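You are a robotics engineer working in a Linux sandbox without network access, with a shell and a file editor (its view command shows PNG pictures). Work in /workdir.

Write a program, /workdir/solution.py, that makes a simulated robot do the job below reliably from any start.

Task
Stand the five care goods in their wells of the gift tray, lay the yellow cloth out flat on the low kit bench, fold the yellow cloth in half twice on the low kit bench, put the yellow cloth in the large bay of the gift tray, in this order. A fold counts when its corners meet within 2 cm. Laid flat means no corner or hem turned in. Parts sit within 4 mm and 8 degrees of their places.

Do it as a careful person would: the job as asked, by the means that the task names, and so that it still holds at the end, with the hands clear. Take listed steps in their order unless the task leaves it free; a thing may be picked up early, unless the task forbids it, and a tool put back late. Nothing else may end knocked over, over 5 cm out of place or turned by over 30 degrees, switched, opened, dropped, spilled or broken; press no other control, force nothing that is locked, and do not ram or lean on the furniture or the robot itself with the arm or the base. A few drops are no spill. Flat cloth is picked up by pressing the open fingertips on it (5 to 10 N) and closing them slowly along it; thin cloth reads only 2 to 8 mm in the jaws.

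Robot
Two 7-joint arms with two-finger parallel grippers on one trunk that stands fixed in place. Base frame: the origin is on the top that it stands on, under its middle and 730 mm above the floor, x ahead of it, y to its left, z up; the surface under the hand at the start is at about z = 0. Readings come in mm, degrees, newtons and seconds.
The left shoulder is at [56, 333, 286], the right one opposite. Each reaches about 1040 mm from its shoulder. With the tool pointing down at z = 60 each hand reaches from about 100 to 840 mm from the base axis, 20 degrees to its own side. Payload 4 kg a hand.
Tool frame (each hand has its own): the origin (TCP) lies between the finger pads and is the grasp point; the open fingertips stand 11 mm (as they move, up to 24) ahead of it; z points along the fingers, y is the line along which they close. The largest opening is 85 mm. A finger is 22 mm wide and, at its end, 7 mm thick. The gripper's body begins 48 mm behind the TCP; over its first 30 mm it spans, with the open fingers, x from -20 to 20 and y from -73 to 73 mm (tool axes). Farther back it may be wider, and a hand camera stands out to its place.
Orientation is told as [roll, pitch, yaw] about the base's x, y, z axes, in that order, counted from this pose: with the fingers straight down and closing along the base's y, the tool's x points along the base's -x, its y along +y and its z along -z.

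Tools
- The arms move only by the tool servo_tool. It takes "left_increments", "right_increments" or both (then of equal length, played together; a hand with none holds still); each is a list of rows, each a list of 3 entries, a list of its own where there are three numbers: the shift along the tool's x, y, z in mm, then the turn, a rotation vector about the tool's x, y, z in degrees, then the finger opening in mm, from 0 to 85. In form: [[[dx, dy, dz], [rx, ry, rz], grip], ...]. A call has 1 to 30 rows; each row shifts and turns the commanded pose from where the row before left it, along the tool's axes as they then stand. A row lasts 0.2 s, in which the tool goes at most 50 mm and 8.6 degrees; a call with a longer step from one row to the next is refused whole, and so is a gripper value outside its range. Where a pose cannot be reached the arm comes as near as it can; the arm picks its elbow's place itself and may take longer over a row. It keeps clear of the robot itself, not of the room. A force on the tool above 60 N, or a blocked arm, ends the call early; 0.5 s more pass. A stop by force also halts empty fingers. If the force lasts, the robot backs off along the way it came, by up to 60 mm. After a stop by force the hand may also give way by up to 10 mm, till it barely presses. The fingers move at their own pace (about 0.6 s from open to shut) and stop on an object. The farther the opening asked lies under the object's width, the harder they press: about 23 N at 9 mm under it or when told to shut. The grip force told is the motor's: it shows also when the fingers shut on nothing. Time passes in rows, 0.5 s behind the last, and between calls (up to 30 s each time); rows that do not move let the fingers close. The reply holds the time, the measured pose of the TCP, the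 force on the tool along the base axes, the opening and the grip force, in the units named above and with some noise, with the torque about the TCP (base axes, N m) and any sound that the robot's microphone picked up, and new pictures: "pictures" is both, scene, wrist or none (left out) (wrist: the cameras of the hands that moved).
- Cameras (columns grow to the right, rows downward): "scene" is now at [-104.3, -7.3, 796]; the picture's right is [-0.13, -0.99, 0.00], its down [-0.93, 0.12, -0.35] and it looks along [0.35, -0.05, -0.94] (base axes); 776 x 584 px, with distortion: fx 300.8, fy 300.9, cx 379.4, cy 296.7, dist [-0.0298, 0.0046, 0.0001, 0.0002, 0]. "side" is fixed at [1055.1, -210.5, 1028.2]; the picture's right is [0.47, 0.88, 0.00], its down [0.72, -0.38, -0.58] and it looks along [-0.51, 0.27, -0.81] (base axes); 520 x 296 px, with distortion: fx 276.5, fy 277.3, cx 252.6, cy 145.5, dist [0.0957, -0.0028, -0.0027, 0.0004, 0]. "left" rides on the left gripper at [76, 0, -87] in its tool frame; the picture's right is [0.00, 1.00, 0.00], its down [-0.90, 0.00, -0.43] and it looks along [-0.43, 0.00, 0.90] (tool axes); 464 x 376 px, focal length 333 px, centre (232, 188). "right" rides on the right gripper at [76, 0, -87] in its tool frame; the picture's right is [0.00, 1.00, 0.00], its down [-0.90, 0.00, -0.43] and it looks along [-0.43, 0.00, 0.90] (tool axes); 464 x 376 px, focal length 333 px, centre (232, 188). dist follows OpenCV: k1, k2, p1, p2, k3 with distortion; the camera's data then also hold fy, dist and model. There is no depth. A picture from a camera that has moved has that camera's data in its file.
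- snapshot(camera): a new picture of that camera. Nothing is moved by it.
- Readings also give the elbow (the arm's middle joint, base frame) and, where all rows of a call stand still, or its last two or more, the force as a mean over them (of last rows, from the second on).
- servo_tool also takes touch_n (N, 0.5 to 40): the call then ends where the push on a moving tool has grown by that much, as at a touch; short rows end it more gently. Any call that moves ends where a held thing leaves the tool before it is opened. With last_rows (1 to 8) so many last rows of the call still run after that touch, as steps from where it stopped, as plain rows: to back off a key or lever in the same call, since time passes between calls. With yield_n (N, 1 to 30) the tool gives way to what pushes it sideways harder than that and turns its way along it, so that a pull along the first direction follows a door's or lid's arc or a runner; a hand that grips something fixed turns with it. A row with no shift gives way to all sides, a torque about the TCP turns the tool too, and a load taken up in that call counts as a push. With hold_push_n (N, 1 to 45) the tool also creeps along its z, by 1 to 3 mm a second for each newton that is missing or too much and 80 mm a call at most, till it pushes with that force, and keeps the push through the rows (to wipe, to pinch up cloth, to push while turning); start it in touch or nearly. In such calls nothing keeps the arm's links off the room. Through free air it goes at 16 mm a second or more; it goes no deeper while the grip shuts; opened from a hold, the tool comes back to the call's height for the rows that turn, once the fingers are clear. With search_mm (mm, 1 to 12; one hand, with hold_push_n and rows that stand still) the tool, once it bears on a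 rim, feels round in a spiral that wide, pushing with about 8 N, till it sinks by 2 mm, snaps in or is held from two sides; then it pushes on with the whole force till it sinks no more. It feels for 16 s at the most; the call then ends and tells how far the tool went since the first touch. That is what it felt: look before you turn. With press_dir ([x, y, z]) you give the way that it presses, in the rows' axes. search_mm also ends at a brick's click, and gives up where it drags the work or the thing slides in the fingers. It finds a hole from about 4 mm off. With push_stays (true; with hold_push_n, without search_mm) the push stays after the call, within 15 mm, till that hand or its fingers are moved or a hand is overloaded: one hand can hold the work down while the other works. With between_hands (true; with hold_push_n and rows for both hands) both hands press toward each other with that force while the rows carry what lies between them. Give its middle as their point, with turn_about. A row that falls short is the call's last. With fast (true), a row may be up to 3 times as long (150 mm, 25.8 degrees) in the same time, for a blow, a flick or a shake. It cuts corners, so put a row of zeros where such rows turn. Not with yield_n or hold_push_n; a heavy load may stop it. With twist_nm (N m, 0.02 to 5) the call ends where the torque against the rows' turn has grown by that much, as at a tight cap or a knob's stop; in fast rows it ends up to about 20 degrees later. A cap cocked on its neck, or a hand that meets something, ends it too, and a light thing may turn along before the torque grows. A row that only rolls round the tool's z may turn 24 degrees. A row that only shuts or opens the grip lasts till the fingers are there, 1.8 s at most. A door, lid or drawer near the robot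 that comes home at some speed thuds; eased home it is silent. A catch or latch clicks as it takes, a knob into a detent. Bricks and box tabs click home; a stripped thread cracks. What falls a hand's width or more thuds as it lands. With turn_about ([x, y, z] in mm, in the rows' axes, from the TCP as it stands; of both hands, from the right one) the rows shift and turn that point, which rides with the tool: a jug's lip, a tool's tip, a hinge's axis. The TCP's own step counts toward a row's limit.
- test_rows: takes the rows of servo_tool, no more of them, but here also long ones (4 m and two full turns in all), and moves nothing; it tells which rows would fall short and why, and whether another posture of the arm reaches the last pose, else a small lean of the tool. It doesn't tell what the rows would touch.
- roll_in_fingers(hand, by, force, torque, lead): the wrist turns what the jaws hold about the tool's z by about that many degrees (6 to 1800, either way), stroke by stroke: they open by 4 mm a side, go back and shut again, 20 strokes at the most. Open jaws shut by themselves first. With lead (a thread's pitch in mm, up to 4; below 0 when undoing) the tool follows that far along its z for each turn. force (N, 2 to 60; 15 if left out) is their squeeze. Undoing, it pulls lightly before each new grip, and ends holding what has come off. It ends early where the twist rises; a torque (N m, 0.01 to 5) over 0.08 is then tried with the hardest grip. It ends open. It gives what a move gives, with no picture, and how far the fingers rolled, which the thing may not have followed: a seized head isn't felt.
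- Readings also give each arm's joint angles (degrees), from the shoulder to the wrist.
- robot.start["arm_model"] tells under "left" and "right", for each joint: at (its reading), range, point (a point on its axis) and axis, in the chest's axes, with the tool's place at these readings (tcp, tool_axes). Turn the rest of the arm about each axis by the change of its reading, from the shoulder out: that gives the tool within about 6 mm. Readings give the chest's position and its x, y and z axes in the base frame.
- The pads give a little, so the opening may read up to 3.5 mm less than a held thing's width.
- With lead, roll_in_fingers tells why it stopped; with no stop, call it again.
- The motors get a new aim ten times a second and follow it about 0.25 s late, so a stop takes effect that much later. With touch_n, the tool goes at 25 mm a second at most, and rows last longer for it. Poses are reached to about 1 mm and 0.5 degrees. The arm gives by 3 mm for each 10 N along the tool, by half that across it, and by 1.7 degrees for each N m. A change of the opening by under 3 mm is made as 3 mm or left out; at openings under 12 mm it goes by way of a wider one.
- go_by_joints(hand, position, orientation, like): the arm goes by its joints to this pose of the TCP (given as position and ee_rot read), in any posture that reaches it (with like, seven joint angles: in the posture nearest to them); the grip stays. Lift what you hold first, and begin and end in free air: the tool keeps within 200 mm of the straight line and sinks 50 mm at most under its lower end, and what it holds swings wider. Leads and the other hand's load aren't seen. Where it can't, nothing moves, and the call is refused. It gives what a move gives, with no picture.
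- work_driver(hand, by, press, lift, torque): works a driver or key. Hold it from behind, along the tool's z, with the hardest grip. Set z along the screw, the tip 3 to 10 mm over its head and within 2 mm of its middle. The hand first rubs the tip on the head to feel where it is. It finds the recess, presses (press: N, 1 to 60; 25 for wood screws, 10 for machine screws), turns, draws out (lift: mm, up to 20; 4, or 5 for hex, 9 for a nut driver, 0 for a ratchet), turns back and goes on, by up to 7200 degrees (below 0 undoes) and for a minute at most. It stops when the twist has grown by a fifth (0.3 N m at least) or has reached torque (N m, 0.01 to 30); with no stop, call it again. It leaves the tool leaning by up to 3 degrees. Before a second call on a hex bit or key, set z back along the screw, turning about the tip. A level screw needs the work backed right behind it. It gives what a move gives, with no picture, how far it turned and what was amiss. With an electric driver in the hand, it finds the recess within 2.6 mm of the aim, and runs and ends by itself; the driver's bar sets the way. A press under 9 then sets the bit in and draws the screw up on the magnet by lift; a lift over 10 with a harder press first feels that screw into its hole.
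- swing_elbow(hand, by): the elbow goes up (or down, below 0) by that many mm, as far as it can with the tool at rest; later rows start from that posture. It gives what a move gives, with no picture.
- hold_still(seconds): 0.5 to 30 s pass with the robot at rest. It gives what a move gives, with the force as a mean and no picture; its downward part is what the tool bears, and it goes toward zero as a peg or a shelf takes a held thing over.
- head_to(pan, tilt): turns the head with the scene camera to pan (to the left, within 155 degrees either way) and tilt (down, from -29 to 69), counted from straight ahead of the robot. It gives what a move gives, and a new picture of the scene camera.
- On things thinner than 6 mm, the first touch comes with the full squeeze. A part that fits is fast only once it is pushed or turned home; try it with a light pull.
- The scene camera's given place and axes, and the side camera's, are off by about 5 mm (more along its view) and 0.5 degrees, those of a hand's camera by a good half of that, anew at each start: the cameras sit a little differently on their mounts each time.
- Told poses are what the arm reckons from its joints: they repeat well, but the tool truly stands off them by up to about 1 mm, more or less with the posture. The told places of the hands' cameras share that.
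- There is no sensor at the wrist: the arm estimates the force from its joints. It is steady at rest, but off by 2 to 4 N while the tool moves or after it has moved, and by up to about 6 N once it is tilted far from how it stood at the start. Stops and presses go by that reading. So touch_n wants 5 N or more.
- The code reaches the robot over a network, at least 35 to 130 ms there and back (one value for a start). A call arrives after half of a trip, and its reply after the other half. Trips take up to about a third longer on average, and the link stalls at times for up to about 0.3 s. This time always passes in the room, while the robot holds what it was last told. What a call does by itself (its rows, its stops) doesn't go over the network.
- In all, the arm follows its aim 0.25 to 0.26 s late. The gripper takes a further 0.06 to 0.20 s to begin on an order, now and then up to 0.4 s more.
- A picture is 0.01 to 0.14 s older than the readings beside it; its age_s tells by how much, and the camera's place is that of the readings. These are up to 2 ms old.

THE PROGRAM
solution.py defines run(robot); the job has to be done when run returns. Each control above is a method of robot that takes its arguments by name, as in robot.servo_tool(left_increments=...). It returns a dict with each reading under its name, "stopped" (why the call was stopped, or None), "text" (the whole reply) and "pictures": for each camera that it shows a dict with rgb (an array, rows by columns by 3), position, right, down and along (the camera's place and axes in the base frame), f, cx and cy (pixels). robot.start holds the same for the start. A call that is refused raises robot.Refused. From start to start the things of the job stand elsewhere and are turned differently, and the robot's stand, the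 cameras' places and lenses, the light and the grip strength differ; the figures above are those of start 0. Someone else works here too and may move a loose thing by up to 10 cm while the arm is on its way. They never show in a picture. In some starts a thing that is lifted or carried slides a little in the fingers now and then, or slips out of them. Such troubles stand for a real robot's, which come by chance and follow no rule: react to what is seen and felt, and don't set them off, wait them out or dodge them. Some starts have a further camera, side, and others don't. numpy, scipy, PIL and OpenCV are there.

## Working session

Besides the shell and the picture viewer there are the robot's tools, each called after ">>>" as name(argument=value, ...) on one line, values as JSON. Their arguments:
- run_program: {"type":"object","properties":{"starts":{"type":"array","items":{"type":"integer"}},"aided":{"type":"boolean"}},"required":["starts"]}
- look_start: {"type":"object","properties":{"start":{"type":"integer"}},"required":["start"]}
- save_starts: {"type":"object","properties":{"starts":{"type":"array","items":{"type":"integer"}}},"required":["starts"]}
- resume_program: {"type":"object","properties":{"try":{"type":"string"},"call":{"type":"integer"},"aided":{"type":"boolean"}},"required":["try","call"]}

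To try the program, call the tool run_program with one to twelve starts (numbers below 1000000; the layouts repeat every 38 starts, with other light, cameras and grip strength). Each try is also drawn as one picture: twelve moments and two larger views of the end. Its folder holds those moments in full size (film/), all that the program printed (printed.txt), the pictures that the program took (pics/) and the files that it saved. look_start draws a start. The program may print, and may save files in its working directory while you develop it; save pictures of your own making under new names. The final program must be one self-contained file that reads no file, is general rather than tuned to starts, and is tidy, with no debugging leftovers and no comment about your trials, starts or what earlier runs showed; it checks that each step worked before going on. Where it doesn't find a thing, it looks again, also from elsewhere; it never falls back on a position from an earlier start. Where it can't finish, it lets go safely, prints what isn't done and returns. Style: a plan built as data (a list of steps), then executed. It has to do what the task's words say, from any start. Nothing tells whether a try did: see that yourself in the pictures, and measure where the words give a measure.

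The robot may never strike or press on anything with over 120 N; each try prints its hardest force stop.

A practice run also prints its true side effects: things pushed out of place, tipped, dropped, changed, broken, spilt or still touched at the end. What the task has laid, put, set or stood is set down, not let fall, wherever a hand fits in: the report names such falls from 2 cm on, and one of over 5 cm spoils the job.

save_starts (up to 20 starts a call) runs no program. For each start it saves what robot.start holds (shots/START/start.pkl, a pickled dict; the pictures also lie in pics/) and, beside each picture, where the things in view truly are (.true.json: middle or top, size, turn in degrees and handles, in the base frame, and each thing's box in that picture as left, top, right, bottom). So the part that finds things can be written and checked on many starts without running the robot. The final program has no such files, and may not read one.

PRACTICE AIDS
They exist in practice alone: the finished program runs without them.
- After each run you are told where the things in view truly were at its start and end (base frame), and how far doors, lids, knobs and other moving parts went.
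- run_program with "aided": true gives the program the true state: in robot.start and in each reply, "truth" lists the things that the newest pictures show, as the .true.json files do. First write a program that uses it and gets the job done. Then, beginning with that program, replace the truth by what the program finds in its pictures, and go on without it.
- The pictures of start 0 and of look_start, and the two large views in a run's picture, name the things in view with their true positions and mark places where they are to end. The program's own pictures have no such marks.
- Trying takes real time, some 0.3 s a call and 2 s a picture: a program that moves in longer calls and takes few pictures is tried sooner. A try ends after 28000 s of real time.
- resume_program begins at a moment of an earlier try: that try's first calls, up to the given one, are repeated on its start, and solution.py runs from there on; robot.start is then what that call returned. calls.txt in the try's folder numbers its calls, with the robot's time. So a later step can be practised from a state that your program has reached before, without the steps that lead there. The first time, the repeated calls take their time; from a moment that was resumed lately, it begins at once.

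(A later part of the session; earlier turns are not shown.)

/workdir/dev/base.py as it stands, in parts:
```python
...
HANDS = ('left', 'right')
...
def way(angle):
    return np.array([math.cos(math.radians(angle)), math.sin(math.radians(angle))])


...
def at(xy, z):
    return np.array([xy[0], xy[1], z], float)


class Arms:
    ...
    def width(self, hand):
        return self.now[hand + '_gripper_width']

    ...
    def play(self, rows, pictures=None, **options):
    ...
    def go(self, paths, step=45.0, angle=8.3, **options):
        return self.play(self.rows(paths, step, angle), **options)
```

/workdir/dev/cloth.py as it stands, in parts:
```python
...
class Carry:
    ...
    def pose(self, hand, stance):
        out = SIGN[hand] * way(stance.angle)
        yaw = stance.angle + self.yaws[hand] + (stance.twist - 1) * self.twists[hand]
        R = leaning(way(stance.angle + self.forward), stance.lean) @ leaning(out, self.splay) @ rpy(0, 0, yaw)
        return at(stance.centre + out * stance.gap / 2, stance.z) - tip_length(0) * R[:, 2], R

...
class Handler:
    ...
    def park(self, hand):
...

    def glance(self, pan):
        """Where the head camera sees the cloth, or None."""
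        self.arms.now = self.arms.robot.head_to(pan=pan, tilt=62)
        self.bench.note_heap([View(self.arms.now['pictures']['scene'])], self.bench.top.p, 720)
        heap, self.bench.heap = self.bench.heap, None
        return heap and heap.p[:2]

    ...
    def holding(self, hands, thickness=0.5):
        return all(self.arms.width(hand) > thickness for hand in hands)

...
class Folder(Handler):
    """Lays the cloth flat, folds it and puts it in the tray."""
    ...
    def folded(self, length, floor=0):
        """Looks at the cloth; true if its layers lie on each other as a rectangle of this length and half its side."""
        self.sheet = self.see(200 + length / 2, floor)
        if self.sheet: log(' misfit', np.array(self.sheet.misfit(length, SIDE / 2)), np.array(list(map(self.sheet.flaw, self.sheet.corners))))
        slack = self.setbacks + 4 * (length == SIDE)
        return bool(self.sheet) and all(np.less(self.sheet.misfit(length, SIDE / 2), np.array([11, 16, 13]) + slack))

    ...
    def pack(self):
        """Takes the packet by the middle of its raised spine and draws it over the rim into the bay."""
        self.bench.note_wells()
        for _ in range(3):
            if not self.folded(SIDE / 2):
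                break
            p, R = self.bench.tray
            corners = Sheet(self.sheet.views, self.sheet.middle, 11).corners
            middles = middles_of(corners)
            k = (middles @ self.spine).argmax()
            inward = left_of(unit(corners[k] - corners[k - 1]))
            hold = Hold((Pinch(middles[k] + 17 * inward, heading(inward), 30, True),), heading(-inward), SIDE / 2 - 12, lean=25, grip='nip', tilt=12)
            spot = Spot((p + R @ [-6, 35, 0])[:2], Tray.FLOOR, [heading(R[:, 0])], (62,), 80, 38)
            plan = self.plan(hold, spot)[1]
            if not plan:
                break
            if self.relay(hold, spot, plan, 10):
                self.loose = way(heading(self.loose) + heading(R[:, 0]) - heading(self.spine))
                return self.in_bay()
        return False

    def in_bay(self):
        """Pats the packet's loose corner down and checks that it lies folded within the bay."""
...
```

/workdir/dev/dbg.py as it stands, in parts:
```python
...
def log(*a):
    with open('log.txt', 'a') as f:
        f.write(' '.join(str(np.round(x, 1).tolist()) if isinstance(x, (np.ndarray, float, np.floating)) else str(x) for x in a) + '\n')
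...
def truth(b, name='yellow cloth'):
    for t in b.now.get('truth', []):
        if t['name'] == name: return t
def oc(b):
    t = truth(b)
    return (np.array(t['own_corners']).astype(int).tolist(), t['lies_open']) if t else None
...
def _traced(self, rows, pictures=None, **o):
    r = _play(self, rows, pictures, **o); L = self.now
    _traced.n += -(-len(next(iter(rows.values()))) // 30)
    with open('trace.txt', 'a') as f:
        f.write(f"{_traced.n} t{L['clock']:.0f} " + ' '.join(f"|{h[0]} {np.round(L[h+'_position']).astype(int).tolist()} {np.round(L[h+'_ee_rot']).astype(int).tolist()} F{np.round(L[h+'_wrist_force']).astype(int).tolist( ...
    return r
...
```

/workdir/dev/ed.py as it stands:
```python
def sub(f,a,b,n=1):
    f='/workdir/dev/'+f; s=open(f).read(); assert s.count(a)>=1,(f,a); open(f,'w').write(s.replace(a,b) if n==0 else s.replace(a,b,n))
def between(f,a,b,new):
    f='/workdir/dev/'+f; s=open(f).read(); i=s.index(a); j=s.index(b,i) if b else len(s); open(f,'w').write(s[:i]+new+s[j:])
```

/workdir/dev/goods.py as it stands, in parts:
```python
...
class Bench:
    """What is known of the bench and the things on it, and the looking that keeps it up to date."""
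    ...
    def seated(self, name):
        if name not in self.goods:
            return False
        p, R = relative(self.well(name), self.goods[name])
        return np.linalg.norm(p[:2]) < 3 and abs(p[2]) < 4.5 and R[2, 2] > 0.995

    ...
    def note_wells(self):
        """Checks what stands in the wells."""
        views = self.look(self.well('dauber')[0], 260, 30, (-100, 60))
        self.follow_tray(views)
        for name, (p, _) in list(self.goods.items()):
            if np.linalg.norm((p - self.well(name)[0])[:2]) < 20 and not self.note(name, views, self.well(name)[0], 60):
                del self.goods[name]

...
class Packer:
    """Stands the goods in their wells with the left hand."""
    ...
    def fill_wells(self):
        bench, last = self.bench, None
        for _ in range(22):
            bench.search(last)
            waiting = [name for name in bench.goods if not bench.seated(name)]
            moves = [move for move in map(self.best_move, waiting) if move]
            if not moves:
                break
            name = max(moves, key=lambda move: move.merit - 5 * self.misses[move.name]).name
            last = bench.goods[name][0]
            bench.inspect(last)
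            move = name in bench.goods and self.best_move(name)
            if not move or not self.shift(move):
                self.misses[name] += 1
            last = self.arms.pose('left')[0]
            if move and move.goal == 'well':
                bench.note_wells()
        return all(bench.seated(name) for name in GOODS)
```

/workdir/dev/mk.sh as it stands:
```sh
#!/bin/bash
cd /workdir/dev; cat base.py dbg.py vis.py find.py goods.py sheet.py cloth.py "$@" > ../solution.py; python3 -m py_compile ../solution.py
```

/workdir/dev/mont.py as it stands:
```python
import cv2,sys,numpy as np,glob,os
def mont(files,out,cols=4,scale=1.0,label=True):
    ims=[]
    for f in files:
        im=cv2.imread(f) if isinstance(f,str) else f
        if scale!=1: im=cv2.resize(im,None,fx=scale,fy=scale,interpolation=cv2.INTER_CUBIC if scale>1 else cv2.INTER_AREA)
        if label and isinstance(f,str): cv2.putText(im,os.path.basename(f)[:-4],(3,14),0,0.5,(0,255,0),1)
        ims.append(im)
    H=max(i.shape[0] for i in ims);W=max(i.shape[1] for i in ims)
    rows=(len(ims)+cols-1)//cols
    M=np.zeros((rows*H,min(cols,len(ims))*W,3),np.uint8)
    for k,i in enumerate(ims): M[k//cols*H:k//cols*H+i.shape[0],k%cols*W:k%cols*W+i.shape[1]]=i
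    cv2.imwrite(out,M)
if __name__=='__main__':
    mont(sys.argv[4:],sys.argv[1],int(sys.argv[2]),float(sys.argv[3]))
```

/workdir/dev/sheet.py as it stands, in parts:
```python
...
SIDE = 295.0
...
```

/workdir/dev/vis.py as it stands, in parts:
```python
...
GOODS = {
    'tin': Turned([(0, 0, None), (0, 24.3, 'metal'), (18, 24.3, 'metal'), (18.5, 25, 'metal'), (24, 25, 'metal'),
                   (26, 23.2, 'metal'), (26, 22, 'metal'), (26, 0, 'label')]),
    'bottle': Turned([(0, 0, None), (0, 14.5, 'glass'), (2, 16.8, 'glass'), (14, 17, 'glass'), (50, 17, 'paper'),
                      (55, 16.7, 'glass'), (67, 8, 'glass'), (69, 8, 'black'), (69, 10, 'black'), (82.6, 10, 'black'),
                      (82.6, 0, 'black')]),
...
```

```bash
cd /workdir/dev; cat > e2.py <<'EOF'
from ed import *
f='cloth.py'
sub(f,'''            if not self.folded(SIDE / 2):
                break
            p, R = self.bench.tray
''','''            p, R = self.bench.tray
''')
sub(f,'''                return self.in_bay()
''','''                return self.in_bay()
            if not self.folded(SIDE / 2):
                break
''')
sub('goods.py','''        return all(bench.seated(name) for name in GOODS)
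''','''        return all(bench.seated(name) for name in GOODS)

    def check_wells(self):
        self.bench.note_wells()
        return self.fill_wells()
''')
sub(f,'''    def glance(self, pan):''','''    def clear_hands(self):
        """Opens the fingers, low down if they hold something, and takes both hands out of the way."""
        arms = self.arms
        for hand in HANDS:
            p = arms.pose(hand)[0]
            if arms.grip[hand] == 0 and self.holding([hand]):
                arms.go({hand: [(at(p, 12),)]}, step=5, touch_n=6)
                arms.go({hand: [(None, None, min(arms.width(hand) + 20, 85)), (None,)]})
        for hand in HANDS:
            self.park(hand)
        return all(arms.pose(hand)[0][2] > 120 for hand in HANDS)

    def glance(self, pan):''')
EOF
python3 e2.py
cat > main.py <<'EOF'


# ---------------------------------------------------------------- the job

# If a step fails, the job goes back to the step named as its fallback; with none it goes on, and with GIVE_UP it ends.
Step = namedtuple('Step', 'name action fallback')
GIVE_UP = 'give up'
PATIENCE = 1400


def plan_job(bench, packer, folder):
    flat = 'lay the cloth out flat'
    return [Step('find the tray', bench.survey, GIVE_UP),
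            Step('stand the goods in their wells', packer.fill_wells, None),
            Step('find room for the cloth', folder.choose_place, None),
            Step(flat, folder.lay_flat, flat),
            Step('fold the cloth once', folder.fold_once, flat),
            Step('fold the cloth a second time', folder.fold_again, flat),
            Step('put the cloth in the large bay', folder.pack, flat),
            Step('see that the goods still stand in their wells', packer.check_wells, None)]


def attempt(action, robot):
    try:
        return bool(action())
    except (robot.Refused, ArithmeticError, ValueError, IndexError, KeyError, cv2.error) as trouble:
        import traceback; log('TROUBLE', traceback.format_exc())  #DBG
        print('Interrupted:', trouble)
        return False


def run(robot):
    arms = Arms(robot)
    bench = Bench(arms)
    folder = Folder(arms, bench)
    plan = plan_job(bench, Packer(arms, bench), folder)
    names, done, index = [step.name for step in plan], set(), 0
    while index < len(plan):
        step = plan[index]
        worked = attempt(step.action, robot)
        report(arms, step, worked)  #DBG
        if worked:
            done.add(step.name)
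        else:
            attempt(folder.clear_hands, robot)
        if worked or not step.fallback:
            index += 1
        elif step.fallback == GIVE_UP or arms.now['clock'] > PATIENCE:
            break
        else:
            index = names.index(step.fallback)
            done.difference_update(names[index:])
    attempt(folder.clear_hands, robot)
    left = [name for name in names if name not in done]
    print('Not done: ' + '; '.join(left) + '.' if left else 'The job is done.')
    print(*REPORT)  #DBG
EOF
cat >> dbg.py <<'EOF'

WATCH = False
REPORT = []
def report(arms, step, ok):
    n = step.action.__name__
    log('STEP', n, ok, arms.now['clock'], _traced.n)
    k = dict(fill_wells='G', lay_flat='L', fold_once='A', fold_again='B', pack='P', check_wells='C').get(n)
    if not k: return
    t = truth(arms); v = int(arms.now['clock'])
    if k in 'ABP':
        v = ''
        if t and 'own_corners' in t:
            C = np.array(t['own_corners']); D = np.sort(np.linalg.norm(C[:, None] - C, axis=-1), axis=1); v = round(D[:, 1 if k == 'A' else 3].max())
    REPORT.append(f"{k}{v}{'' if ok else '!'}")
def stage(arms, tag, pics='scene', hands=HANDS):
    arms.play({h: [[[0, 0, 0], [0, 0, 0], arms.grip[h]]] for h in hands}, pictures=pics)
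    log('>', tag, oc(arms), [arms.width(h) for h in hands])
EOF
grep -n "WATCH" cloth.py; ./mk.sh main.py; cat mock.py | head -70; cat t50.py
```

```text
211:            if WATCH: stage(arms, 'shut', 'wrist', pinches)
218:        if WATCH: stage(arms, 'z40', 'wrist', pinches)
227:        if WATCH and hand == plan.carry.hands[0]: stage(arms, 'pressed', 'wrist', plan.pinches)
234:        if WATCH and hand == plan.carry.hands[0]: stage(arms, 'part', 'wrist', plan.pinches)
284:        if WATCH: stage(arms, 'up', 'wrist', pinches)
289:        if WATCH: stage(arms, 'laid', 'wrist', pinches)
import os; os.makedirs('/tmp/mock',exist_ok=True)
from sv import *
import sv,time
from truth import load
class Rb:
    class Refused(Exception): pass
    def __init__(s,d): s.start=d; s.now=dict(d); s.now['stopped']=None; s.now['pictures']={}
    def servo_tool(s,touch_n=None,**k):
        n=s.now=dict(s.now)
        for h in HANDS:
            rows=k.get(h+'_increments')
            if not rows: continue
            p,R=np.array(n[h+'_position'],float),rpy(*n[h+'_ee_rot']); n['clock']+=.2*len(rows)/(1+('left_increments' in k and 'right_increments' in k))
            for d,r,g in rows:
                assert np.linalg.norm(d)<=(150 if k.get('fast') else 50) and np.linalg.norm(r)<=8.6 and 0<=g<=85,(d,r,g)
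                p=p+R@d; R=R@turn(r); p[2]=max(p[2],24)
            n[h+'_position']=p.tolist(); n[h+'_ee_rot']=Rotation.from_matrix(R@DOWN).as_euler('xyz',degrees=True).tolist(); n[h+'_gripper_width']=max(g,3)
            j=list(n[h+'_joint angles']); j[6]=s.arms.posture(h,p,R).roll*SIGN[h]; n[h+'_joint angles']=j
        return n
def setup(s):
    d,T=load(s); rb=Rb(d); arms=rb.arms=Arms(rb); b=Bench(arms); v=View(d['pictures']['scene']); b.top=find_bench(v)
    c=np.array([322,371.]) if s not in (6,18,20,31,34) else np.array([286,336.]); b.tray=at(c,0),turn([0,0,45]); b.note_heap([v],c,520)
    for k in GOODS: b.goods[k]=b.well(k)
    os.chdir('/tmp/mock'); return Folder(arms,b)
def loud(*a):
    if not a[0].startswith(('   tip','   aim','   touch','   shut')): print(*[np.round(x,1) if isinstance(x,(float,np.ndarray)) else x for x in a])
class Fake:
    def __init__(s,c,a,l,w): s.corners=np.array([c+way(a)*x*w/2+way(a+90)*y*l/2 for x,y in ((1,1),(-1,1),(-1,-1),(1,-1))]); s.middle=c
    def misfit(s,*a): return 0,0,0
    def flaw(s,c): return 0
from mock import *
sv.stage=lambda *a:np.zeros((4,3)); sv.show=lambda *a:0
sv.WATCH=False; sv.ROUNDS=1
run,i=sys.argv[1],int(sys.argv[2]); F=setup(int(run.split('start')[1])); d=sheets(run)[i]
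sv.log=lambda *a:print(*[np.round(x) if isinstance(x,(float,np.ndarray)) else x for x in a]); sh=mk(d); F.see=lambda *a:sh; print(d['truth']['own_corners']); F.lay_flat()
```

```bash
cd /workdir/dev; sed -i "/if WATCH: stage(arms, 'z40'/d; /if WATCH: stage(arms, 'up'/d; /if WATCH: stage(arms, 'laid'/d" cloth.py; sed -i 's/^WATCH = False/WATCH = True/' dbg.py; ./mk.sh main.py; python3 -m pyflakes ../solution.py 2>&1 | head; cat sv.py | head -20
```

```text
python3.13: No module named pyflakes
import sys,glob,pickle,re,ast; sys.path.insert(0,'/workdir/dev')
exec(open('/workdir/solution.py').read())
from mont import mont
def log(*a): pass
def sheets(run):
    out=[]
    with open(f'/workdir/runs/{run}/sheets.pkl','rb') as f:
        while True:
            try: out.append(pickle.load(f))
            except EOFError: return out
def mk(d): return Sheet([View(p,d['mount'],t) for p,t in d['views']],d['where'],d.get('floor',0))
def ortho(views,mid,half=230,step=1.8,z=2):
    ch=Chart(mid,half,z,step); im=np.zeros(ch.points.shape[:2]+(3,),'f4')
    for v in views[::-1]:
        uv=v.project(ch.points); k=v.shows(uv); im[k]=sample(v.rgb,uv)[k]
    im=np.ascontiguousarray(im[::-1,::-1,::-1]).astype('u1'); n=len(im)-1
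    return im,lambda xy:tuple((n-ch.pixel(xy)).round().astype(int).tolist())
def holds(run):
    out=[];cur=None
    for l in open(f'/workdir/runs/{run}/log.txt'):
```

>>> run_program(starts=[77,78,81,85,86,94,96,100,107,111,89,91], aided=true)

```text
start 77: the program ran to its end; ended at 919 s after 336 calls; force stops 0; side effects: none; picture: runs/040_start77/film.png
truly, at the start (base frame, mm): tin of table wax middle [405.0, 518.0, 22.0], turned 150.0 degrees; small oil bottle middle [474.0, 485.0, 51.0], turned -55.0 degrees; turned wax dauber middle [431.0, 633.0, 36.0], turned 42.0 degrees; blue filler stick middle [470.0, 543.0, 33.0], turned -91.0 degrees; red rubbing block middle [508.0, 645.0, 24.0], turned 53.0 degrees; yellow cloth middle [692.0, 358.0, 19.0], its own corners [[736.0, 421.0, 1.0], [627.0, 388.0, 1.0], [632.0, 293.0, 18.0], [782.0, 366.0, 2.0]], 26% lying open; low kit bench top [304.0, 92.0, 0.0], turned -135.0 degrees; large bay of the gift tray top [297.0, 396.0, 6.0], turned -135.0 degrees; care goods board middle [449.0, 588.0, 10.0], turned -139.0 degrees; gift tray middle [322.0, 371.0, 13.0], turned -135.0 degrees
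truly, at the end (base frame, mm): tin of table wax middle [441.0, 347.0, 19.0], turned 167.0 degrees; small oil bottle middle [406.0, 313.0, 48.0], turned 26.0 degrees; turned wax dauber middle [380.0, 285.0, 33.0], turned 152.0 degrees; blue filler stick middle [359.0, 265.0, 30.0], turned 173.0 degrees; red rubbing block middle [338.0, 245.0, 21.0], turned 45.0 degrees; yellow cloth middle [298.0, 398.0, 9.0], its own corners [[285.0, 300.0, 10.0], [287.0, 303.0, 14.0], [297.0, 300.0, 7.0], [294.0, 300.0, 11.0]], 26% lying open; low kit bench top [304.0, 92.0, 0.0], turned -135.0 degrees; large bay of the gift tray top [297.0, 396.0, 6.0], turned -135.0 degrees; care goods board middle [449.0, 588.0, 10.0], turned -139.0 degrees; gift tray middle [322.0, 371.0, 13.0], turned -135.0 degrees; rough oak board middle [42.0, -651.0, 61.0], turned 45.0 degrees
The job is done.
G257 L523 A6 B11 P13 C909

start 78: the program ran to its end; ended at 749 s after 261 calls; force stops 0; side effects: none; picture: runs/040_start78/film.png
truly, at the start (base frame, mm): tin of table wax middle [483.0, 614.0, 22.0], turned -59.0 degrees; small oil bottle middle [509.0, 549.0, 51.0], turned 44.0 degrees; turned wax dauber middle [425.0, 481.0, 36.0], turned -36.0 degrees; blue filler stick middle [556.0, 608.0, 24.0], turned 62.0 degrees; red rubbing block middle [387.0, 658.0, 24.0], turned 146.0 degrees; yellow cloth middle [676.0, 375.0, 17.0], its own corners [[721.0, 432.0, 1.0], [618.0, 408.0, 1.0], [652.0, 315.0, 61.0], [770.0, 367.0, 2.0]], 29% lying open; low kit bench top [304.0, 92.0, 0.0], turned -135.0 degrees; large bay of the gift tray top [297.0, 396.0, 6.0], turned -135.0 degrees; care goods board middle [409.0, 581.0, 10.0], turned -137.0 degrees; gift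 tray middle [322.0, 371.0, 13.0], turned -135.0 degrees
truly, at the end (base frame, mm): tin of table wax middle [441.0, 347.0, 19.0], turned -47.0 degrees; small oil bottle middle [408.0, 312.0, 48.0], turned 170.0 degrees; turned wax dauber middle [379.0, 285.0, 33.0], turned 172.0 degrees; blue filler stick middle [359.0, 264.0, 30.0], turned -90.0 degrees; red rubbing block middle [338.0, 245.0, 21.0], turned -135.0 degrees; yellow cloth middle [300.0, 396.0, 9.0], its own corners [[292.0, 298.0, 9.0], [299.0, 302.0, 10.0], [298.0, 302.0, 7.0], [291.0, 298.0, 8.0]], 26% lying open; low kit bench top [304.0, 92.0, 0.0], turned -135.0 degrees; large bay of the gift tray top [298.0, 396.0, 6.0], turned -135.0 degrees; care goods board middle [409.0, 581.0, 10.0], turned -137.0 degrees; gift tray middle [322.0, 371.0, 13.0], turned -135.0 degrees; rough oak board middle [42.0, -651.0, 61.0], turned 45.0 degrees
The job is done.
G267 L451 A11 B20 P9 C744

start 81: the program ran to its end; ended at 701 s after 247 calls; force stops 0; side effects: none; picture: runs/040_start81/film.png
truly, at the start (base frame, mm): tin of table wax middle [481.0, 463.0, 19.0], turned 117.0 degrees; small oil bottle middle [463.0, 719.0, 42.0], turned 158.0 degrees; turned wax dauber middle [472.0, 581.0, 36.0], turned 100.0 degrees; blue filler stick middle [370.0, 538.0, 33.0], turned 68.0 degrees; red rubbing block middle [509.0, 655.0, 15.0], turned -136.0 degrees; yellow cloth middle [671.0, 348.0, 14.0], its own corners [[759.0, 429.0, 1.0], [618.0, 421.0, 1.0], [557.0, 255.0, 2.0], [739.0, 310.0, 1.0]], 37% lying open; low kit bench top [304.0, 92.0, 0.0], turned -135.0 degrees; large bay of the gift tray top [297.0, 396.0, 6.0], turned -135.0 degrees; care goods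 board middle [436.0, 576.0, 10.0], turned -133.0 degrees; gift tray middle [322.0, 371.0, 13.0], turned -135.0 degrees
truly, at the end (base frame, mm): tin of table wax middle [441.0, 346.0, 19.0], turned -67.0 degrees; small oil bottle middle [406.0, 313.0, 48.0], turned -41.0 degrees; turned wax dauber middle [379.0, 285.0, 33.0], turned -18.0 degrees; blue filler stick middle [358.0, 264.0, 30.0], turned 16.0 degrees; red rubbing block middle [339.0, 245.0, 21.0], turned 45.0 degrees; yellow cloth middle [300.0, 396.0, 8.0], its own corners [[304.0, 297.0, 7.0], [297.0, 296.0, 8.0], [295.0, 295.0, 8.0], [298.0, 304.0, 18.0]], 26% lying open; low kit bench top [304.0, 92.0, 0.0], turned -135.0 degrees; large bay of the gift tray top [297.0, 396.0, 6.0], turned -135.0 degrees; care goods board middle [436.0, 576.0, 10.0], turned -133.0 degrees; gift tray middle [322.0, 371.0, 13.0], turned -135.0 degrees; rough oak board middle [42.0, -651.0, 61.0], turned 45.0 degrees
The job is done.
G253 L384 A11 B14 P14 C698

start 85: the program ran to its end; ended at 1419 s after 513 calls; force stops 0; side effects: none; picture: runs/040_start85/film.png
truly, at the start (base frame, mm): tin of table wax middle [429.0, 494.0, 22.0], turned 15.0 degrees; small oil bottle middle [506.0, 514.0, 51.0], turned 29.0 degrees; turned wax dauber middle [390.0, 619.0, 36.0], turned 178.0 degrees; blue filler stick middle [377.0, 682.0, 24.0], turned -55.0 degrees; red rubbing block middle [336.0, 546.0, 15.0], turned -135.0 degrees; yellow cloth middle [674.0, 349.0, 16.0], its own corners [[760.0, 417.0, 2.0], [637.0, 401.0, 1.0], [556.0, 279.0, 13.0], [743.0, 306.0, 1.0]], 32% lying open; low kit bench top [304.0, 92.0, 0.0], turned -135.0 degrees; large bay of the gift tray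 top [297.0, 396.0, 6.0], turned -135.0 degrees; care goods board middle [448.0, 573.0, 10.0], turned -136.0 degrees; gift tray middle [322.0, 371.0, 13.0], turned -135.0 degrees
truly, at the end (base frame, mm): tin of table wax middle [443.0, 346.0, 19.0], turned 67.0 degrees; small oil bottle middle [408.0, 312.0, 48.0], turned -49.0 degrees; turned wax dauber middle [380.0, 284.0, 33.0], turned -75.0 degrees; blue filler stick middle [360.0, 264.0, 30.0], turned 76.0 degrees; red rubbing block middle [341.0, 244.0, 21.0], turned 45.0 degrees; yellow cloth middle [402.0, -52.0, 4.0], its own corners [[345.0, -130.0, 3.0], [343.0, -127.0, 3.0], [311.0, -105.0, 2.0], [338.0, -107.0, 16.0]], 28% lying open; low kit bench top [304.0, 92.0, 0.0], turned -135.0 degrees; large bay of the gift tray top [299.0, 395.0, 6.0], turned -135.0 degrees; care goods board middle [448.0, 573.0, 10.0], turned -136.0 degrees; gift tray middle [323.0, 370.0, 13.0], turned -135.0 degrees; rough oak board middle [42.0, -651.0, 61.0], turned 45.0 degrees
Not done: fold the cloth a second time; put the cloth in the large bay; see that the goods still stand in their wells.
G253 L385 A10 B19! L1094! L1210 A20 B42!

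start 86: the program ran to its end; ended at 645 s after 214 calls; force stops 0; side effects: none; picture: runs/040_start86/film.png
truly, at the start (base frame, mm): tin of table wax middle [388.0, 523.0, 22.0], turned -107.0 degrees; small oil bottle middle [473.0, 559.0, 51.0], turned 70.0 degrees; turned wax dauber middle [526.0, 635.0, 27.0], turned 84.0 degrees; blue filler stick middle [567.0, 558.0, 24.0], turned -78.0 degrees; red rubbing block middle [407.0, 676.0, 24.0], turned -87.0 degrees; yellow cloth middle [671.0, 370.0, 20.0], its own corners [[718.0, 443.0, 1.0], [608.0, 413.0, 1.0], [611.0, 292.0, 1.0], [757.0, 363.0, 3.0]], 26% lying open; low kit bench top [304.0, 92.0, 0.0], turned -135.0 degrees; large bay of the gift tray top [297.0, 396.0, 6.0], turned -135.0 degrees; care goods board middle [435.0, 583.0, 10.0], turned -135.0 degrees; gift tray middle [322.0, 371.0, 13.0], turned -135.0 degrees
truly, at the end (base frame, mm): tin of table wax middle [441.0, 347.0, 19.0], turned -120.0 degrees; small oil bottle middle [406.0, 313.0, 48.0], turned 125.0 degrees; turned wax dauber middle [379.0, 286.0, 33.0], turned -56.0 degrees; blue filler stick middle [357.0, 265.0, 30.0], turned 89.0 degrees; red rubbing block middle [338.0, 245.0, 21.0], turned 45.0 degrees; yellow cloth middle [298.0, 399.0, 9.0], its own corners [[297.0, 295.0, 7.0], [297.0, 303.0, 11.0], [297.0, 302.0, 7.0], [292.0, 300.0, 7.0]], 27% lying open; low kit bench top [304.0, 92.0, 0.0], turned -135.0 degrees; large bay of the gift tray top [297.0, 396.0, 6.0], turned -135.0 degrees; care goods board middle [435.0, 583.0, 10.0], turned -135.0 degrees; gift tray middle [322.0, 371.0, 13.0], turned -135.0 degrees; rough oak board middle [42.0, -651.0, 61.0], turned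 45.0 degrees
The job is done.
G266 L423 A6 B14 P9 C641

start 94: the program ran to its end; ended at 740 s after 252 calls; force stops 0; side effects: none; picture: runs/040_start94/film.png
truly, at the start (base frame, mm): tin of table wax middle [356.0, 506.0, 22.0], turned -70.0 degrees; small oil bottle middle [468.0, 477.0, 51.0], turned -133.0 degrees; turned wax dauber middle [399.0, 696.0, 27.0], turned 34.0 degrees; blue filler stick middle [303.0, 555.0, 33.0], turned 111.0 degrees; red rubbing block middle [472.0, 636.0, 13.0], turned 28.0 degrees; yellow cloth middle [571.0, 375.0, 17.0], its own corners [[619.0, 469.0, 3.0], [521.0, 399.0, 1.0], [512.0, 270.0, 1.0], [685.0, 384.0, 5.0]], 32% lying open; low kit bench top [269.0, 57.0, 0.0], turned -135.0 degrees; large bay of the gift tray top [262.0, 361.0, 6.0], turned -135.0 degrees; care goods board middle [400.0, 548.0, 10.0], turned -135.0 degrees; gift tray middle [286.0, 336.0, 13.0], turned -135.0 degrees
truly, at the end (base frame, mm): tin of table wax middle [405.0, 312.0, 19.0], turned -79.0 degrees; small oil bottle middle [371.0, 277.0, 48.0], turned -6.0 degrees; turned wax dauber middle [343.0, 250.0, 33.0], turned 110.0 degrees; blue filler stick middle [323.0, 229.0, 30.0], turned -102.0 degrees; red rubbing block middle [303.0, 209.0, 21.0], turned 45.0 degrees; yellow cloth middle [265.0, 360.0, 8.0], its own corners [[266.0, 264.0, 7.0], [265.0, 260.0, 8.0], [261.0, 259.0, 9.0], [264.0, 264.0, 14.0]], 26% lying open; low kit bench top [269.0, 57.0, 0.0], turned -135.0 degrees; large bay of the gift tray top [262.0, 361.0, 6.0], turned -135.0 degrees; care goods board middle [400.0, 548.0, 10.0], turned -135.0 degrees; gift tray middle [286.0, 336.0, 13.0], turned -135.0 degrees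; rough oak board middle [7.0, -686.0, 61.0], turned 45.0 degrees
The job is done.
G367 L507 A5 B14 P8 C732

start 96: the program ran to its end; ended at 642 s after 212 calls; force stops 0; side effects: none; picture: runs/040_start96/film.png
truly, at the start (base frame, mm): tin of table wax middle [430.0, 420.0, 20.0], turned -70.0 degrees; small oil bottle middle [399.0, 500.0, 51.0], turned 99.0 degrees; turned wax dauber middle [357.0, 606.0, 36.0], turned -53.0 degrees; blue filler stick middle [426.0, 572.0, 33.0], turned -137.0 degrees; red rubbing block middle [468.0, 625.0, 21.0], turned -59.0 degrees; yellow cloth middle [610.0, 325.0, 23.0], its own corners [[676.0, 389.0, 3.0], [554.0, 368.0, 1.0], [533.0, 292.0, 35.0], [700.0, 286.0, 3.0]], 21% lying open; low kit bench top [269.0, 57.0, 0.0], turned -135.0 degrees; large bay of the gift tray top [262.0, 361.0, 6.0], turned -135.0 degrees; care goods board middle [404.0, 548.0, 10.0], turned -133.0 degrees; gift tray middle [286.0, 336.0, 13.0], turned -135.0 degrees
truly, at the end (base frame, mm): tin of table wax middle [407.0, 310.0, 19.0], turned -58.0 degrees; small oil bottle middle [372.0, 275.0, 48.0], turned -24.0 degrees; turned wax dauber middle [344.0, 249.0, 33.0], turned 173.0 degrees; blue filler stick middle [324.0, 229.0, 30.0], turned 129.0 degrees; red rubbing block middle [302.0, 210.0, 21.0], turned 43.0 degrees; yellow cloth middle [266.0, 362.0, 9.0], its own corners [[261.0, 267.0, 7.0], [261.0, 264.0, 8.0], [261.0, 261.0, 9.0], [262.0, 265.0, 15.0]], 25% lying open; low kit bench top [269.0, 57.0, 0.0], turned -135.0 degrees; large bay of the gift tray top [264.0, 361.0, 6.0], turned -136.0 degrees; care goods board middle [404.0, 548.0, 10.0], turned -133.0 degrees; gift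 tray middle [288.0, 336.0, 13.0], turned -136.0 degrees; rough oak board middle [7.0, -686.0, 61.0], turned 45.0 degrees
The job is done.
G278 L410 A7 B12 P8 C634

start 100: the program ran to its end; ended at 1053 s after 363 calls; force stops 0; side effects: none; picture: runs/040_start100/film.png
truly, at the start (base frame, mm): tin of table wax middle [398.0, 649.0, 22.0], turned 69.0 degrees; small oil bottle middle [421.0, 482.0, 51.0], turned -3.0 degrees; turned wax dauber middle [414.0, 566.0, 36.0], turned -175.0 degrees; blue filler stick middle [482.0, 592.0, 33.0], turned -171.0 degrees; red rubbing block middle [498.0, 635.0, 24.0], turned -131.0 degrees; yellow cloth middle [656.0, 394.0, 15.0], its own corners [[699.0, 459.0, 1.0], [602.0, 414.0, 1.0], [599.0, 297.0, 3.0], [750.0, 394.0, 2.0]], 31% lying open; low kit bench top [304.0, 92.0, 0.0], turned -135.0 degrees; large bay of the gift tray top [297.0, 396.0, 6.0], turned -135.0 degrees; care goods board middle [448.0, 574.0, 10.0], turned -137.0 degrees; gift tray middle [322.0, 371.0, 13.0], turned -135.0 degrees
truly, at the end (base frame, mm): tin of table wax middle [442.0, 347.0, 19.0], turned 57.0 degrees; small oil bottle middle [408.0, 313.0, 48.0], turned -21.0 degrees; turned wax dauber middle [380.0, 285.0, 33.0], turned 4.0 degrees; blue filler stick middle [359.0, 265.0, 30.0], turned 148.0 degrees; red rubbing block middle [339.0, 246.0, 21.0], turned 44.0 degrees; yellow cloth middle [298.0, 396.0, 11.0], its own corners [[294.0, 298.0, 7.0], [293.0, 298.0, 10.0], [302.0, 296.0, 10.0], [284.0, 312.0, 7.0]], 26% lying open; low kit bench top [304.0, 92.0, 0.0], turned -135.0 degrees; large bay of the gift tray top [298.0, 396.0, 6.0], turned -135.0 degrees; care goods board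 middle [448.0, 574.0, 10.0], turned -137.0 degrees; gift tray middle [323.0, 371.0, 13.0], turned -135.0 degrees; rough oak board middle [42.0, -651.0, 61.0], turned 45.0 degrees
The job is done.
G358 L739 A14 B13 P24 C1048

start 107: the program ran to its end; ended at 808 s after 279 calls; force stops 0; side effects: none; picture: runs/040_start107/film.png
truly, at the start (base frame, mm): tin of table wax middle [454.0, 462.0, 22.0], turned -129.0 degrees; small oil bottle middle [514.0, 579.0, 51.0], turned -65.0 degrees; turned wax dauber middle [399.0, 526.0, 36.0], turned -176.0 degrees; blue filler stick middle [389.0, 691.0, 24.0], turned -140.0 degrees; red rubbing block middle [355.0, 624.0, 21.0], turned -85.0 degrees; yellow cloth middle [642.0, 335.0, 18.0], its own corners [[720.0, 365.0, 7.0], [613.0, 392.0, 1.0], [532.0, 247.0, 1.0], [721.0, 298.0, 5.0]], 33% lying open; low kit bench top [269.0, 57.0, 0.0], turned -135.0 degrees; large bay of the gift tray top [262.0, 361.0, 6.0], turned -135.0 degrees; care goods board middle [434.0, 540.0, 10.0], turned -129.0 degrees; gift tray middle [286.0, 336.0, 13.0], turned -135.0 degrees
truly, at the end (base frame, mm): tin of table wax middle [407.0, 311.0, 19.0], turned 86.0 degrees; small oil bottle middle [372.0, 277.0, 48.0], turned 87.0 degrees; turned wax dauber middle [344.0, 248.0, 33.0], turned -48.0 degrees; blue filler stick middle [325.0, 228.0, 30.0], turned 30.0 degrees; red rubbing block middle [305.0, 208.0, 21.0], turned -135.0 degrees; yellow cloth middle [265.0, 361.0, 9.0], its own corners [[262.0, 260.0, 9.0], [257.0, 266.0, 14.0], [267.0, 264.0, 7.0], [258.0, 263.0, 9.0]], 26% lying open; low kit bench top [269.0, 57.0, 0.0], turned -135.0 degrees; large bay of the gift tray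 top [263.0, 359.0, 6.0], turned -135.0 degrees; care goods board middle [434.0, 540.0, 10.0], turned -129.0 degrees; gift tray middle [288.0, 334.0, 13.0], turned -135.0 degrees; rough oak board middle [7.0, -686.0, 61.0], turned 45.0 degrees
The job is done.
G304 L487 A6 B19 P12 C802

start 111: the program ran to its end; ended at 979 s after 322 calls; force stops 0; side effects: none; picture: runs/040_start111/film.png
truly, at the start (base frame, mm): tin of table wax middle [504.0, 497.0, 20.0], turned -22.0 degrees; small oil bottle middle [588.0, 510.0, 17.0], turned -134.0 degrees; turned wax dauber middle [332.0, 615.0, 36.0], turned -170.0 degrees; blue filler stick middle [381.0, 545.0, 33.0], turned 162.0 degrees; red rubbing block middle [441.0, 637.0, 24.0], turned 50.0 degrees; yellow cloth middle [638.0, 370.0, 15.0], its own corners [[694.0, 451.0, 1.0], [581.0, 419.0, 1.0], [620.0, 323.0, 37.0], [731.0, 340.0, 2.0]], 32% lying open; low kit bench top [304.0, 92.0, 0.0], turned -135.0 degrees; large bay of the gift tray top [297.0, 396.0, 6.0], turned -135.0 degrees; gift tray middle [322.0, 371.0, 13.0], turned -135.0 degrees; care goods board middle [439.0, 588.0, 10.0], turned -131.0 degrees
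truly, at the end (base frame, mm): tin of table wax middle [442.0, 346.0, 19.0], turned -119.0 degrees; small oil bottle middle [588.0, 510.0, 17.0], turned -134.0 degrees; turned wax dauber middle [379.0, 285.0, 33.0], turned 13.0 degrees; blue filler stick middle [358.0, 263.0, 30.0], turned 41.0 degrees; red rubbing block middle [441.0, 637.0, 24.0], turned 50.0 degrees; yellow cloth middle [303.0, 398.0, 8.0], its own corners [[298.0, 296.0, 8.0], [302.0, 301.0, 10.0], [301.0, 300.0, 7.0], [299.0, 302.0, 8.0]], 25% lying open; low kit bench top [304.0, 92.0, 0.0], turned -135.0 degrees; large bay of the gift tray top [298.0, 395.0, 6.0], turned -135.0 degrees; care goods board middle [439.0, 588.0, 10.0], turned -131.0 degrees; gift tray middle [323.0, 370.0, 13.0], turned -135.0 degrees; rough oak board middle [42.0, -651.0, 61.0], turned 45.0 degrees
Not done: stand the goods in their wells; see that the goods still stand in their wells.
G567! L702 A6 B13 P7 C974!

start 89: the program ran to its end; ended at 722 s after 247 calls; force stops 0; side effects: none; picture: runs/040_start89/film.png
truly, at the start (base frame, mm): tin of table wax middle [407.0, 510.0, 22.0], turned 123.0 degrees; small oil bottle middle [538.0, 550.0, 51.0], turned -36.0 degrees; turned wax dauber middle [389.0, 597.0, 36.0], turned 117.0 degrees; blue filler stick middle [340.0, 588.0, 33.0], turned 43.0 degrees; red rubbing block middle [396.0, 724.0, 13.0], turned 129.0 degrees; yellow cloth middle [627.0, 419.0, 17.0], its own corners [[662.0, 506.0, 1.0], [566.0, 439.0, 1.0], [577.0, 324.0, 1.0], [741.0, 454.0, 4.0]], 31% lying open; low kit bench top [304.0, 92.0, 0.0], turned -135.0 degrees; large bay of the gift tray top [297.0, 396.0, 6.0], turned -135.0 degrees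; care goods board middle [428.0, 574.0, 10.0], turned -134.0 degrees; gift tray middle [322.0, 371.0, 13.0], turned -135.0 degrees
truly, at the end (base frame, mm): tin of table wax middle [441.0, 346.0, 19.0], turned -103.0 degrees; small oil bottle middle [407.0, 313.0, 48.0], turned 145.0 degrees; turned wax dauber middle [379.0, 285.0, 33.0], turned -33.0 degrees; blue filler stick middle [358.0, 264.0, 30.0], turned 123.0 degrees; red rubbing block middle [337.0, 245.0, 21.0], turned 44.0 degrees; yellow cloth middle [300.0, 395.0, 9.0], its own corners [[305.0, 298.0, 7.0], [302.0, 298.0, 8.0], [298.0, 294.0, 9.0], [303.0, 300.0, 13.0]], 26% lying open; low kit bench top [304.0, 92.0, 0.0], turned -135.0 degrees; large bay of the gift tray top [298.0, 396.0, 6.0], turned -135.0 degrees; care goods board middle [428.0, 574.0, 10.0], turned -134.0 degrees; gift tray middle [322.0, 371.0, 13.0], turned -135.0 degrees; rough oak board middle [42.0, -651.0, 61.0], turned 45.0 degrees
The job is done.
G366 L501 A4 B10 P9 C717

start 91: the program ran to its end; ended at 711 s after 242 calls; force stops 0; side effects: none; picture: runs/040_start91/film.png
truly, at the start (base frame, mm): tin of table wax middle [450.0, 503.0, 22.0], turned -156.0 degrees; small oil bottle middle [507.0, 532.0, 51.0], turned -77.0 degrees; turned wax dauber middle [394.0, 655.0, 36.0], turned -141.0 degrees; blue filler stick middle [432.0, 622.0, 33.0], turned 32.0 degrees; red rubbing block middle [432.0, 722.0, 15.0], turned 96.0 degrees; yellow cloth middle [614.0, 405.0, 19.0], its own corners [[649.0, 495.0, 1.0], [559.0, 439.0, 1.0], [562.0, 308.0, 1.0], [724.0, 398.0, 1.0]], 32% lying open; low kit bench top [304.0, 92.0, 0.0], turned -135.0 degrees; large bay of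 the gift tray top [297.0, 396.0, 6.0], turned -135.0 degrees; care goods board middle [467.0, 581.0, 10.0], turned -156.0 degrees
truly, at the end (base frame, mm): tin of table wax middle [442.0, 346.0, 19.0], turned -145.0 degrees; small oil bottle middle [406.0, 311.0, 48.0], turned -112.0 degrees; turned wax dauber middle [380.0, 285.0, 33.0], turned 137.0 degrees; blue filler stick middle [359.0, 264.0, 30.0], turned -143.0 degrees; red rubbing block middle [339.0, 244.0, 21.0], turned 45.0 degrees; yellow cloth middle [298.0, 398.0, 9.0], its own corners [[303.0, 300.0, 7.0], [296.0, 302.0, 8.0], [294.0, 299.0, 10.0], [293.0, 306.0, 25.0]], 27% lying open; low kit bench top [304.0, 92.0, 0.0], turned -135.0 degrees; large bay of the gift tray top [298.0, 396.0, 6.0], turned -135.0 degrees; care goods board middle [467.0, 581.0, 10.0], turned -156.0 degrees; gift tray middle [322.0, 371.0, 13.0], turned -135.0 degrees; rough oak board middle [42.0, -651.0, 61.0], turned 45.0 degrees
The job is done.
G263 L494 A22 B22 P21 C706
```

```bash
cd /workdir; sed -n '1,/STEP fill_wells/p' runs/040_start111/log.txt | cut -c1-200 | grep -v "^hover\|^closed\|^carry\|^down\|  over\|^follow" | tail -70
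```

```text
MOVE dauber well 29.7 [332.0, 616.1, 61.1] lean 0 0 52.0
held 52 52 [-1.0, 0.2, -0.2] [-0.1, -0.4, -0.0] true [-1.0, 0.2, 0.5] 1
note dauber 60 0.6 [378.6, 286.3, 33.0] 0 err [0.6, 0.3, 0.0] 0
note bottle 250 0.1 [264.7, 543.3, 42.3] 55 err [-323.3, 33.3, 25.3] 90
note block 250 0.0 [338.3, 245.1, 21.4] 0 err [-102.7, -391.9, -2.6] 0
note bottle 250 0.5 [589.6, 510.1, 16.8] 91 err [1.6, 0.1, -0.2] 90
note block 250 0.8 [441.9, 638.2, 23.8] 0 err [0.9, 1.2, -0.2] 0
note bottle 250 0.2 [529.8, 550.5, 51.6] 62 err [-58.2, 40.5, 34.6] 90
note block 250 0.7 [442.2, 638.5, 24.0] 0 err [1.2, 1.5, -0.0] 0
note bottle 250 0.5 [588.9, 510.5, 17.4] 93 err [0.9, 0.5, 0.4] 90
note block 250 0.6 [442.6, 638.6, 24.1] 0 err [1.6, 1.6, 0.1] 0
note bottle 250 0.6 [589.2, 510.4, 17.2] 91 err [1.2, 0.4, 0.2] 90
note block 250 0.7 [440.7, 639.1, 23.7] 0 err [-0.3, 2.1, -0.3] 0
note bottle 250 0.5 [589.0, 510.8, 17.0] 90 err [1.0, 0.8, 0.0] 90
note block 250 0.0
note bottle 250 0.1 [618.0, -182.8, 37.1] 91 err [30.0, -692.8, 20.1] 90
note block 250 0.0 [337.8, 243.8, 20.7] 3 err [-103.2, -393.2, -3.3] 0
note bottle 160 0.2 [217.2, 409.1, 56.9] 58 err [-370.8, -100.9, 39.9] 90
note stick 15 0.7 [381.1, 545.9, 32.1] 0 err [0.1, 0.9, -0.9] 0
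note block 160 0.7 [441.9, 638.1, 23.8] 0 err [0.9, 1.1, -0.2] 0
MOVE stick well 28.7 [381.1, 545.9, 51.3] lean 0 0 38.2
held 80 80 [-0.9, 0.1, -0.6] [-0.0, 0.2, 0.0] true [-0.1, 0.1, -0.4] 0
note dauber 60 0.6 [378.5, 286.2, 33.0] 0 err [0.5, 0.2, -0.0] 0
note stick 60 0.5 [358.1, 264.7, 30.1] 1 err [1.1, 0.7, 0.1] 0
note bottle 250 0.2 [270.4, 533.9, 51.4] 51 err [-317.6, 23.9, 34.4] 90
note block 250 0.0 [339.0, 244.5, 23.3] 1 err [-102.0, -392.5, -0.7] 0
note bottle 250 0.6 [589.4, 510.3, 16.8] 91 err [1.4, 0.3, -0.2] 90
note block 250 0.8 [441.9, 638.2, 24.4] 0 err [0.9, 1.2, 0.4] 0
note bottle 250 0.1 [523.0, 564.6, 51.1] 48 err [-65.0, 54.6, 34.1] 90
note block 250 0.7 [442.3, 638.7, 24.1] 0 err [1.3, 1.7, 0.1] 0
note bottle 250 0.5 [588.8, 510.6, 17.7] 93 err [0.8, 0.6, 0.7] 90
note block 250 0.6 [442.5, 638.6, 24.4] 0 err [1.5, 1.6, 0.4] 0
note bottle 250 0.6 [589.0, 510.4, 17.2] 92 err [1.0, 0.4, 0.2] 90
note block 250 0.7 [440.6, 638.9, 24.1] 0 err [-0.4, 1.9, 0.1] 0
note bottle 250 0.5 [589.0, 510.8, 16.9] 90 err [1.0, 0.8, -0.1] 90
note block 250 0.0
note bottle 250 0.1 [396.5, 381.7, 72.1] 44 err [-191.5, -128.3, 55.1] 90
note block 250 0.0 [337.4, 243.2, 20.8] 3 err [-103.6, -393.8, -3.2] 0
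note tin 15 0.5 [504.5, 497.1, 19.5] 17 err [0.5, 0.1, -0.5] 18
note bottle 160 0.5 [588.9, 510.1, 16.9] 91 err [0.9, 0.1, -0.1] 90
note block 160 0.7 [441.5, 638.3, 23.6] 0 err [0.5, 1.3, -0.4] 0
MOVE tin well 25.6 [509.5, 493.1, 40.5] lean 17 0 72.0
held 47 47 [0.4, -0.2, -0.7] [-0.1, 0.1, -0.0] true [0.4, 0.2, 0.2] 1
note dauber 60 0.6 [379.4, 285.3, 33.1] 0 err [0.4, 0.3, 0.1] 0
note stick 60 0.5 [358.9, 264.0, 30.3] 1 err [0.9, 1.0, 0.3] 0
note tin 60 0.4 [443.0, 347.0, 20.9] 1 err [1.0, 1.0, 1.9] 0
note bottle 250 0.6 [589.2, 510.5, 17.7] 91 err [1.2, 0.5, 0.7] 90
note block 250 0.3 [431.9, 613.3, 49.9] 35 err [-9.1, -23.7, 25.9] 0
note bottle 250 0.6 [589.6, 510.2, 16.8] 91 err [1.6, 0.2, -0.2] 90
note bottle 250 0.1 [165.8, 856.7, 34.6] 94 err [-422.2, 346.7, 17.6] 90
note bottle 250 0.5 [589.1, 510.6, 17.3] 93 err [1.1, 0.6, 0.3] 90
note bottle 250 0.6 [589.2, 510.4, 17.0] 91 err [1.2, 0.4, -0.0] 90
note bottle 250 0.5 [588.9, 510.8, 16.9] 89 err [0.9, 0.8, -0.1] 90
note bottle 250 0.2 [456.5, 344.5, 35.4] 52 err [-131.5, -165.5, 18.4] 90
note bottle 160 0.3 [592.9, 510.5, 18.8] 85 err [4.9, 0.5, 1.8] 90
note block 15 0.7 [441.8, 637.9, 23.8] 0 err [0.8, 0.9, -0.2] 0
note block 150 0.7 [441.8, 637.9, 23.8] 0 err [0.8, 0.9, -0.2] 0
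note bottle 250 0.6 [589.5, 510.4, 16.6] 91 err [1.5, 0.4, -0.4] 90
note block 250 0.7 [441.9, 638.3, 25.2] 0 err [0.9, 1.3, 1.2] 0
note bottle 250 0.6 [589.4, 510.3, 16.8] 91 err [1.4, 0.3, -0.2] 90
note block 250 0.8 [441.8, 638.2, 24.1] 0 err [0.8, 1.2, 0.1] 0
note bottle 250 0.5 [588.9, 510.7, 17.2] 92 err [0.9, 0.7, 0.2] 90
note block 250 0.6 [442.1, 638.6, 24.1] 0 err [1.1, 1.6, 0.1] 0
note bottle 250 0.6 [589.1, 510.4, 16.9] 91 err [1.1, 0.4, -0.1] 90
note block 250 0.7 [440.8, 638.8, 23.8] 0 err [-0.2, 1.8, -0.2] 0
note bottle 250 0.5 [588.9, 510.6, 17.0] 89 err [0.9, 0.6, -0.0] 90
note block 250 0.0
note bottle 250 0.1 [459.9, 347.6, 30.6] 55 err [-128.1, -162.4, 13.6] 90
note block 250 0.0 [337.6, 242.6, 21.8] 3 err [-103.4, -394.4, -2.2] 0
STEP fill_wells False 567.0 184
```

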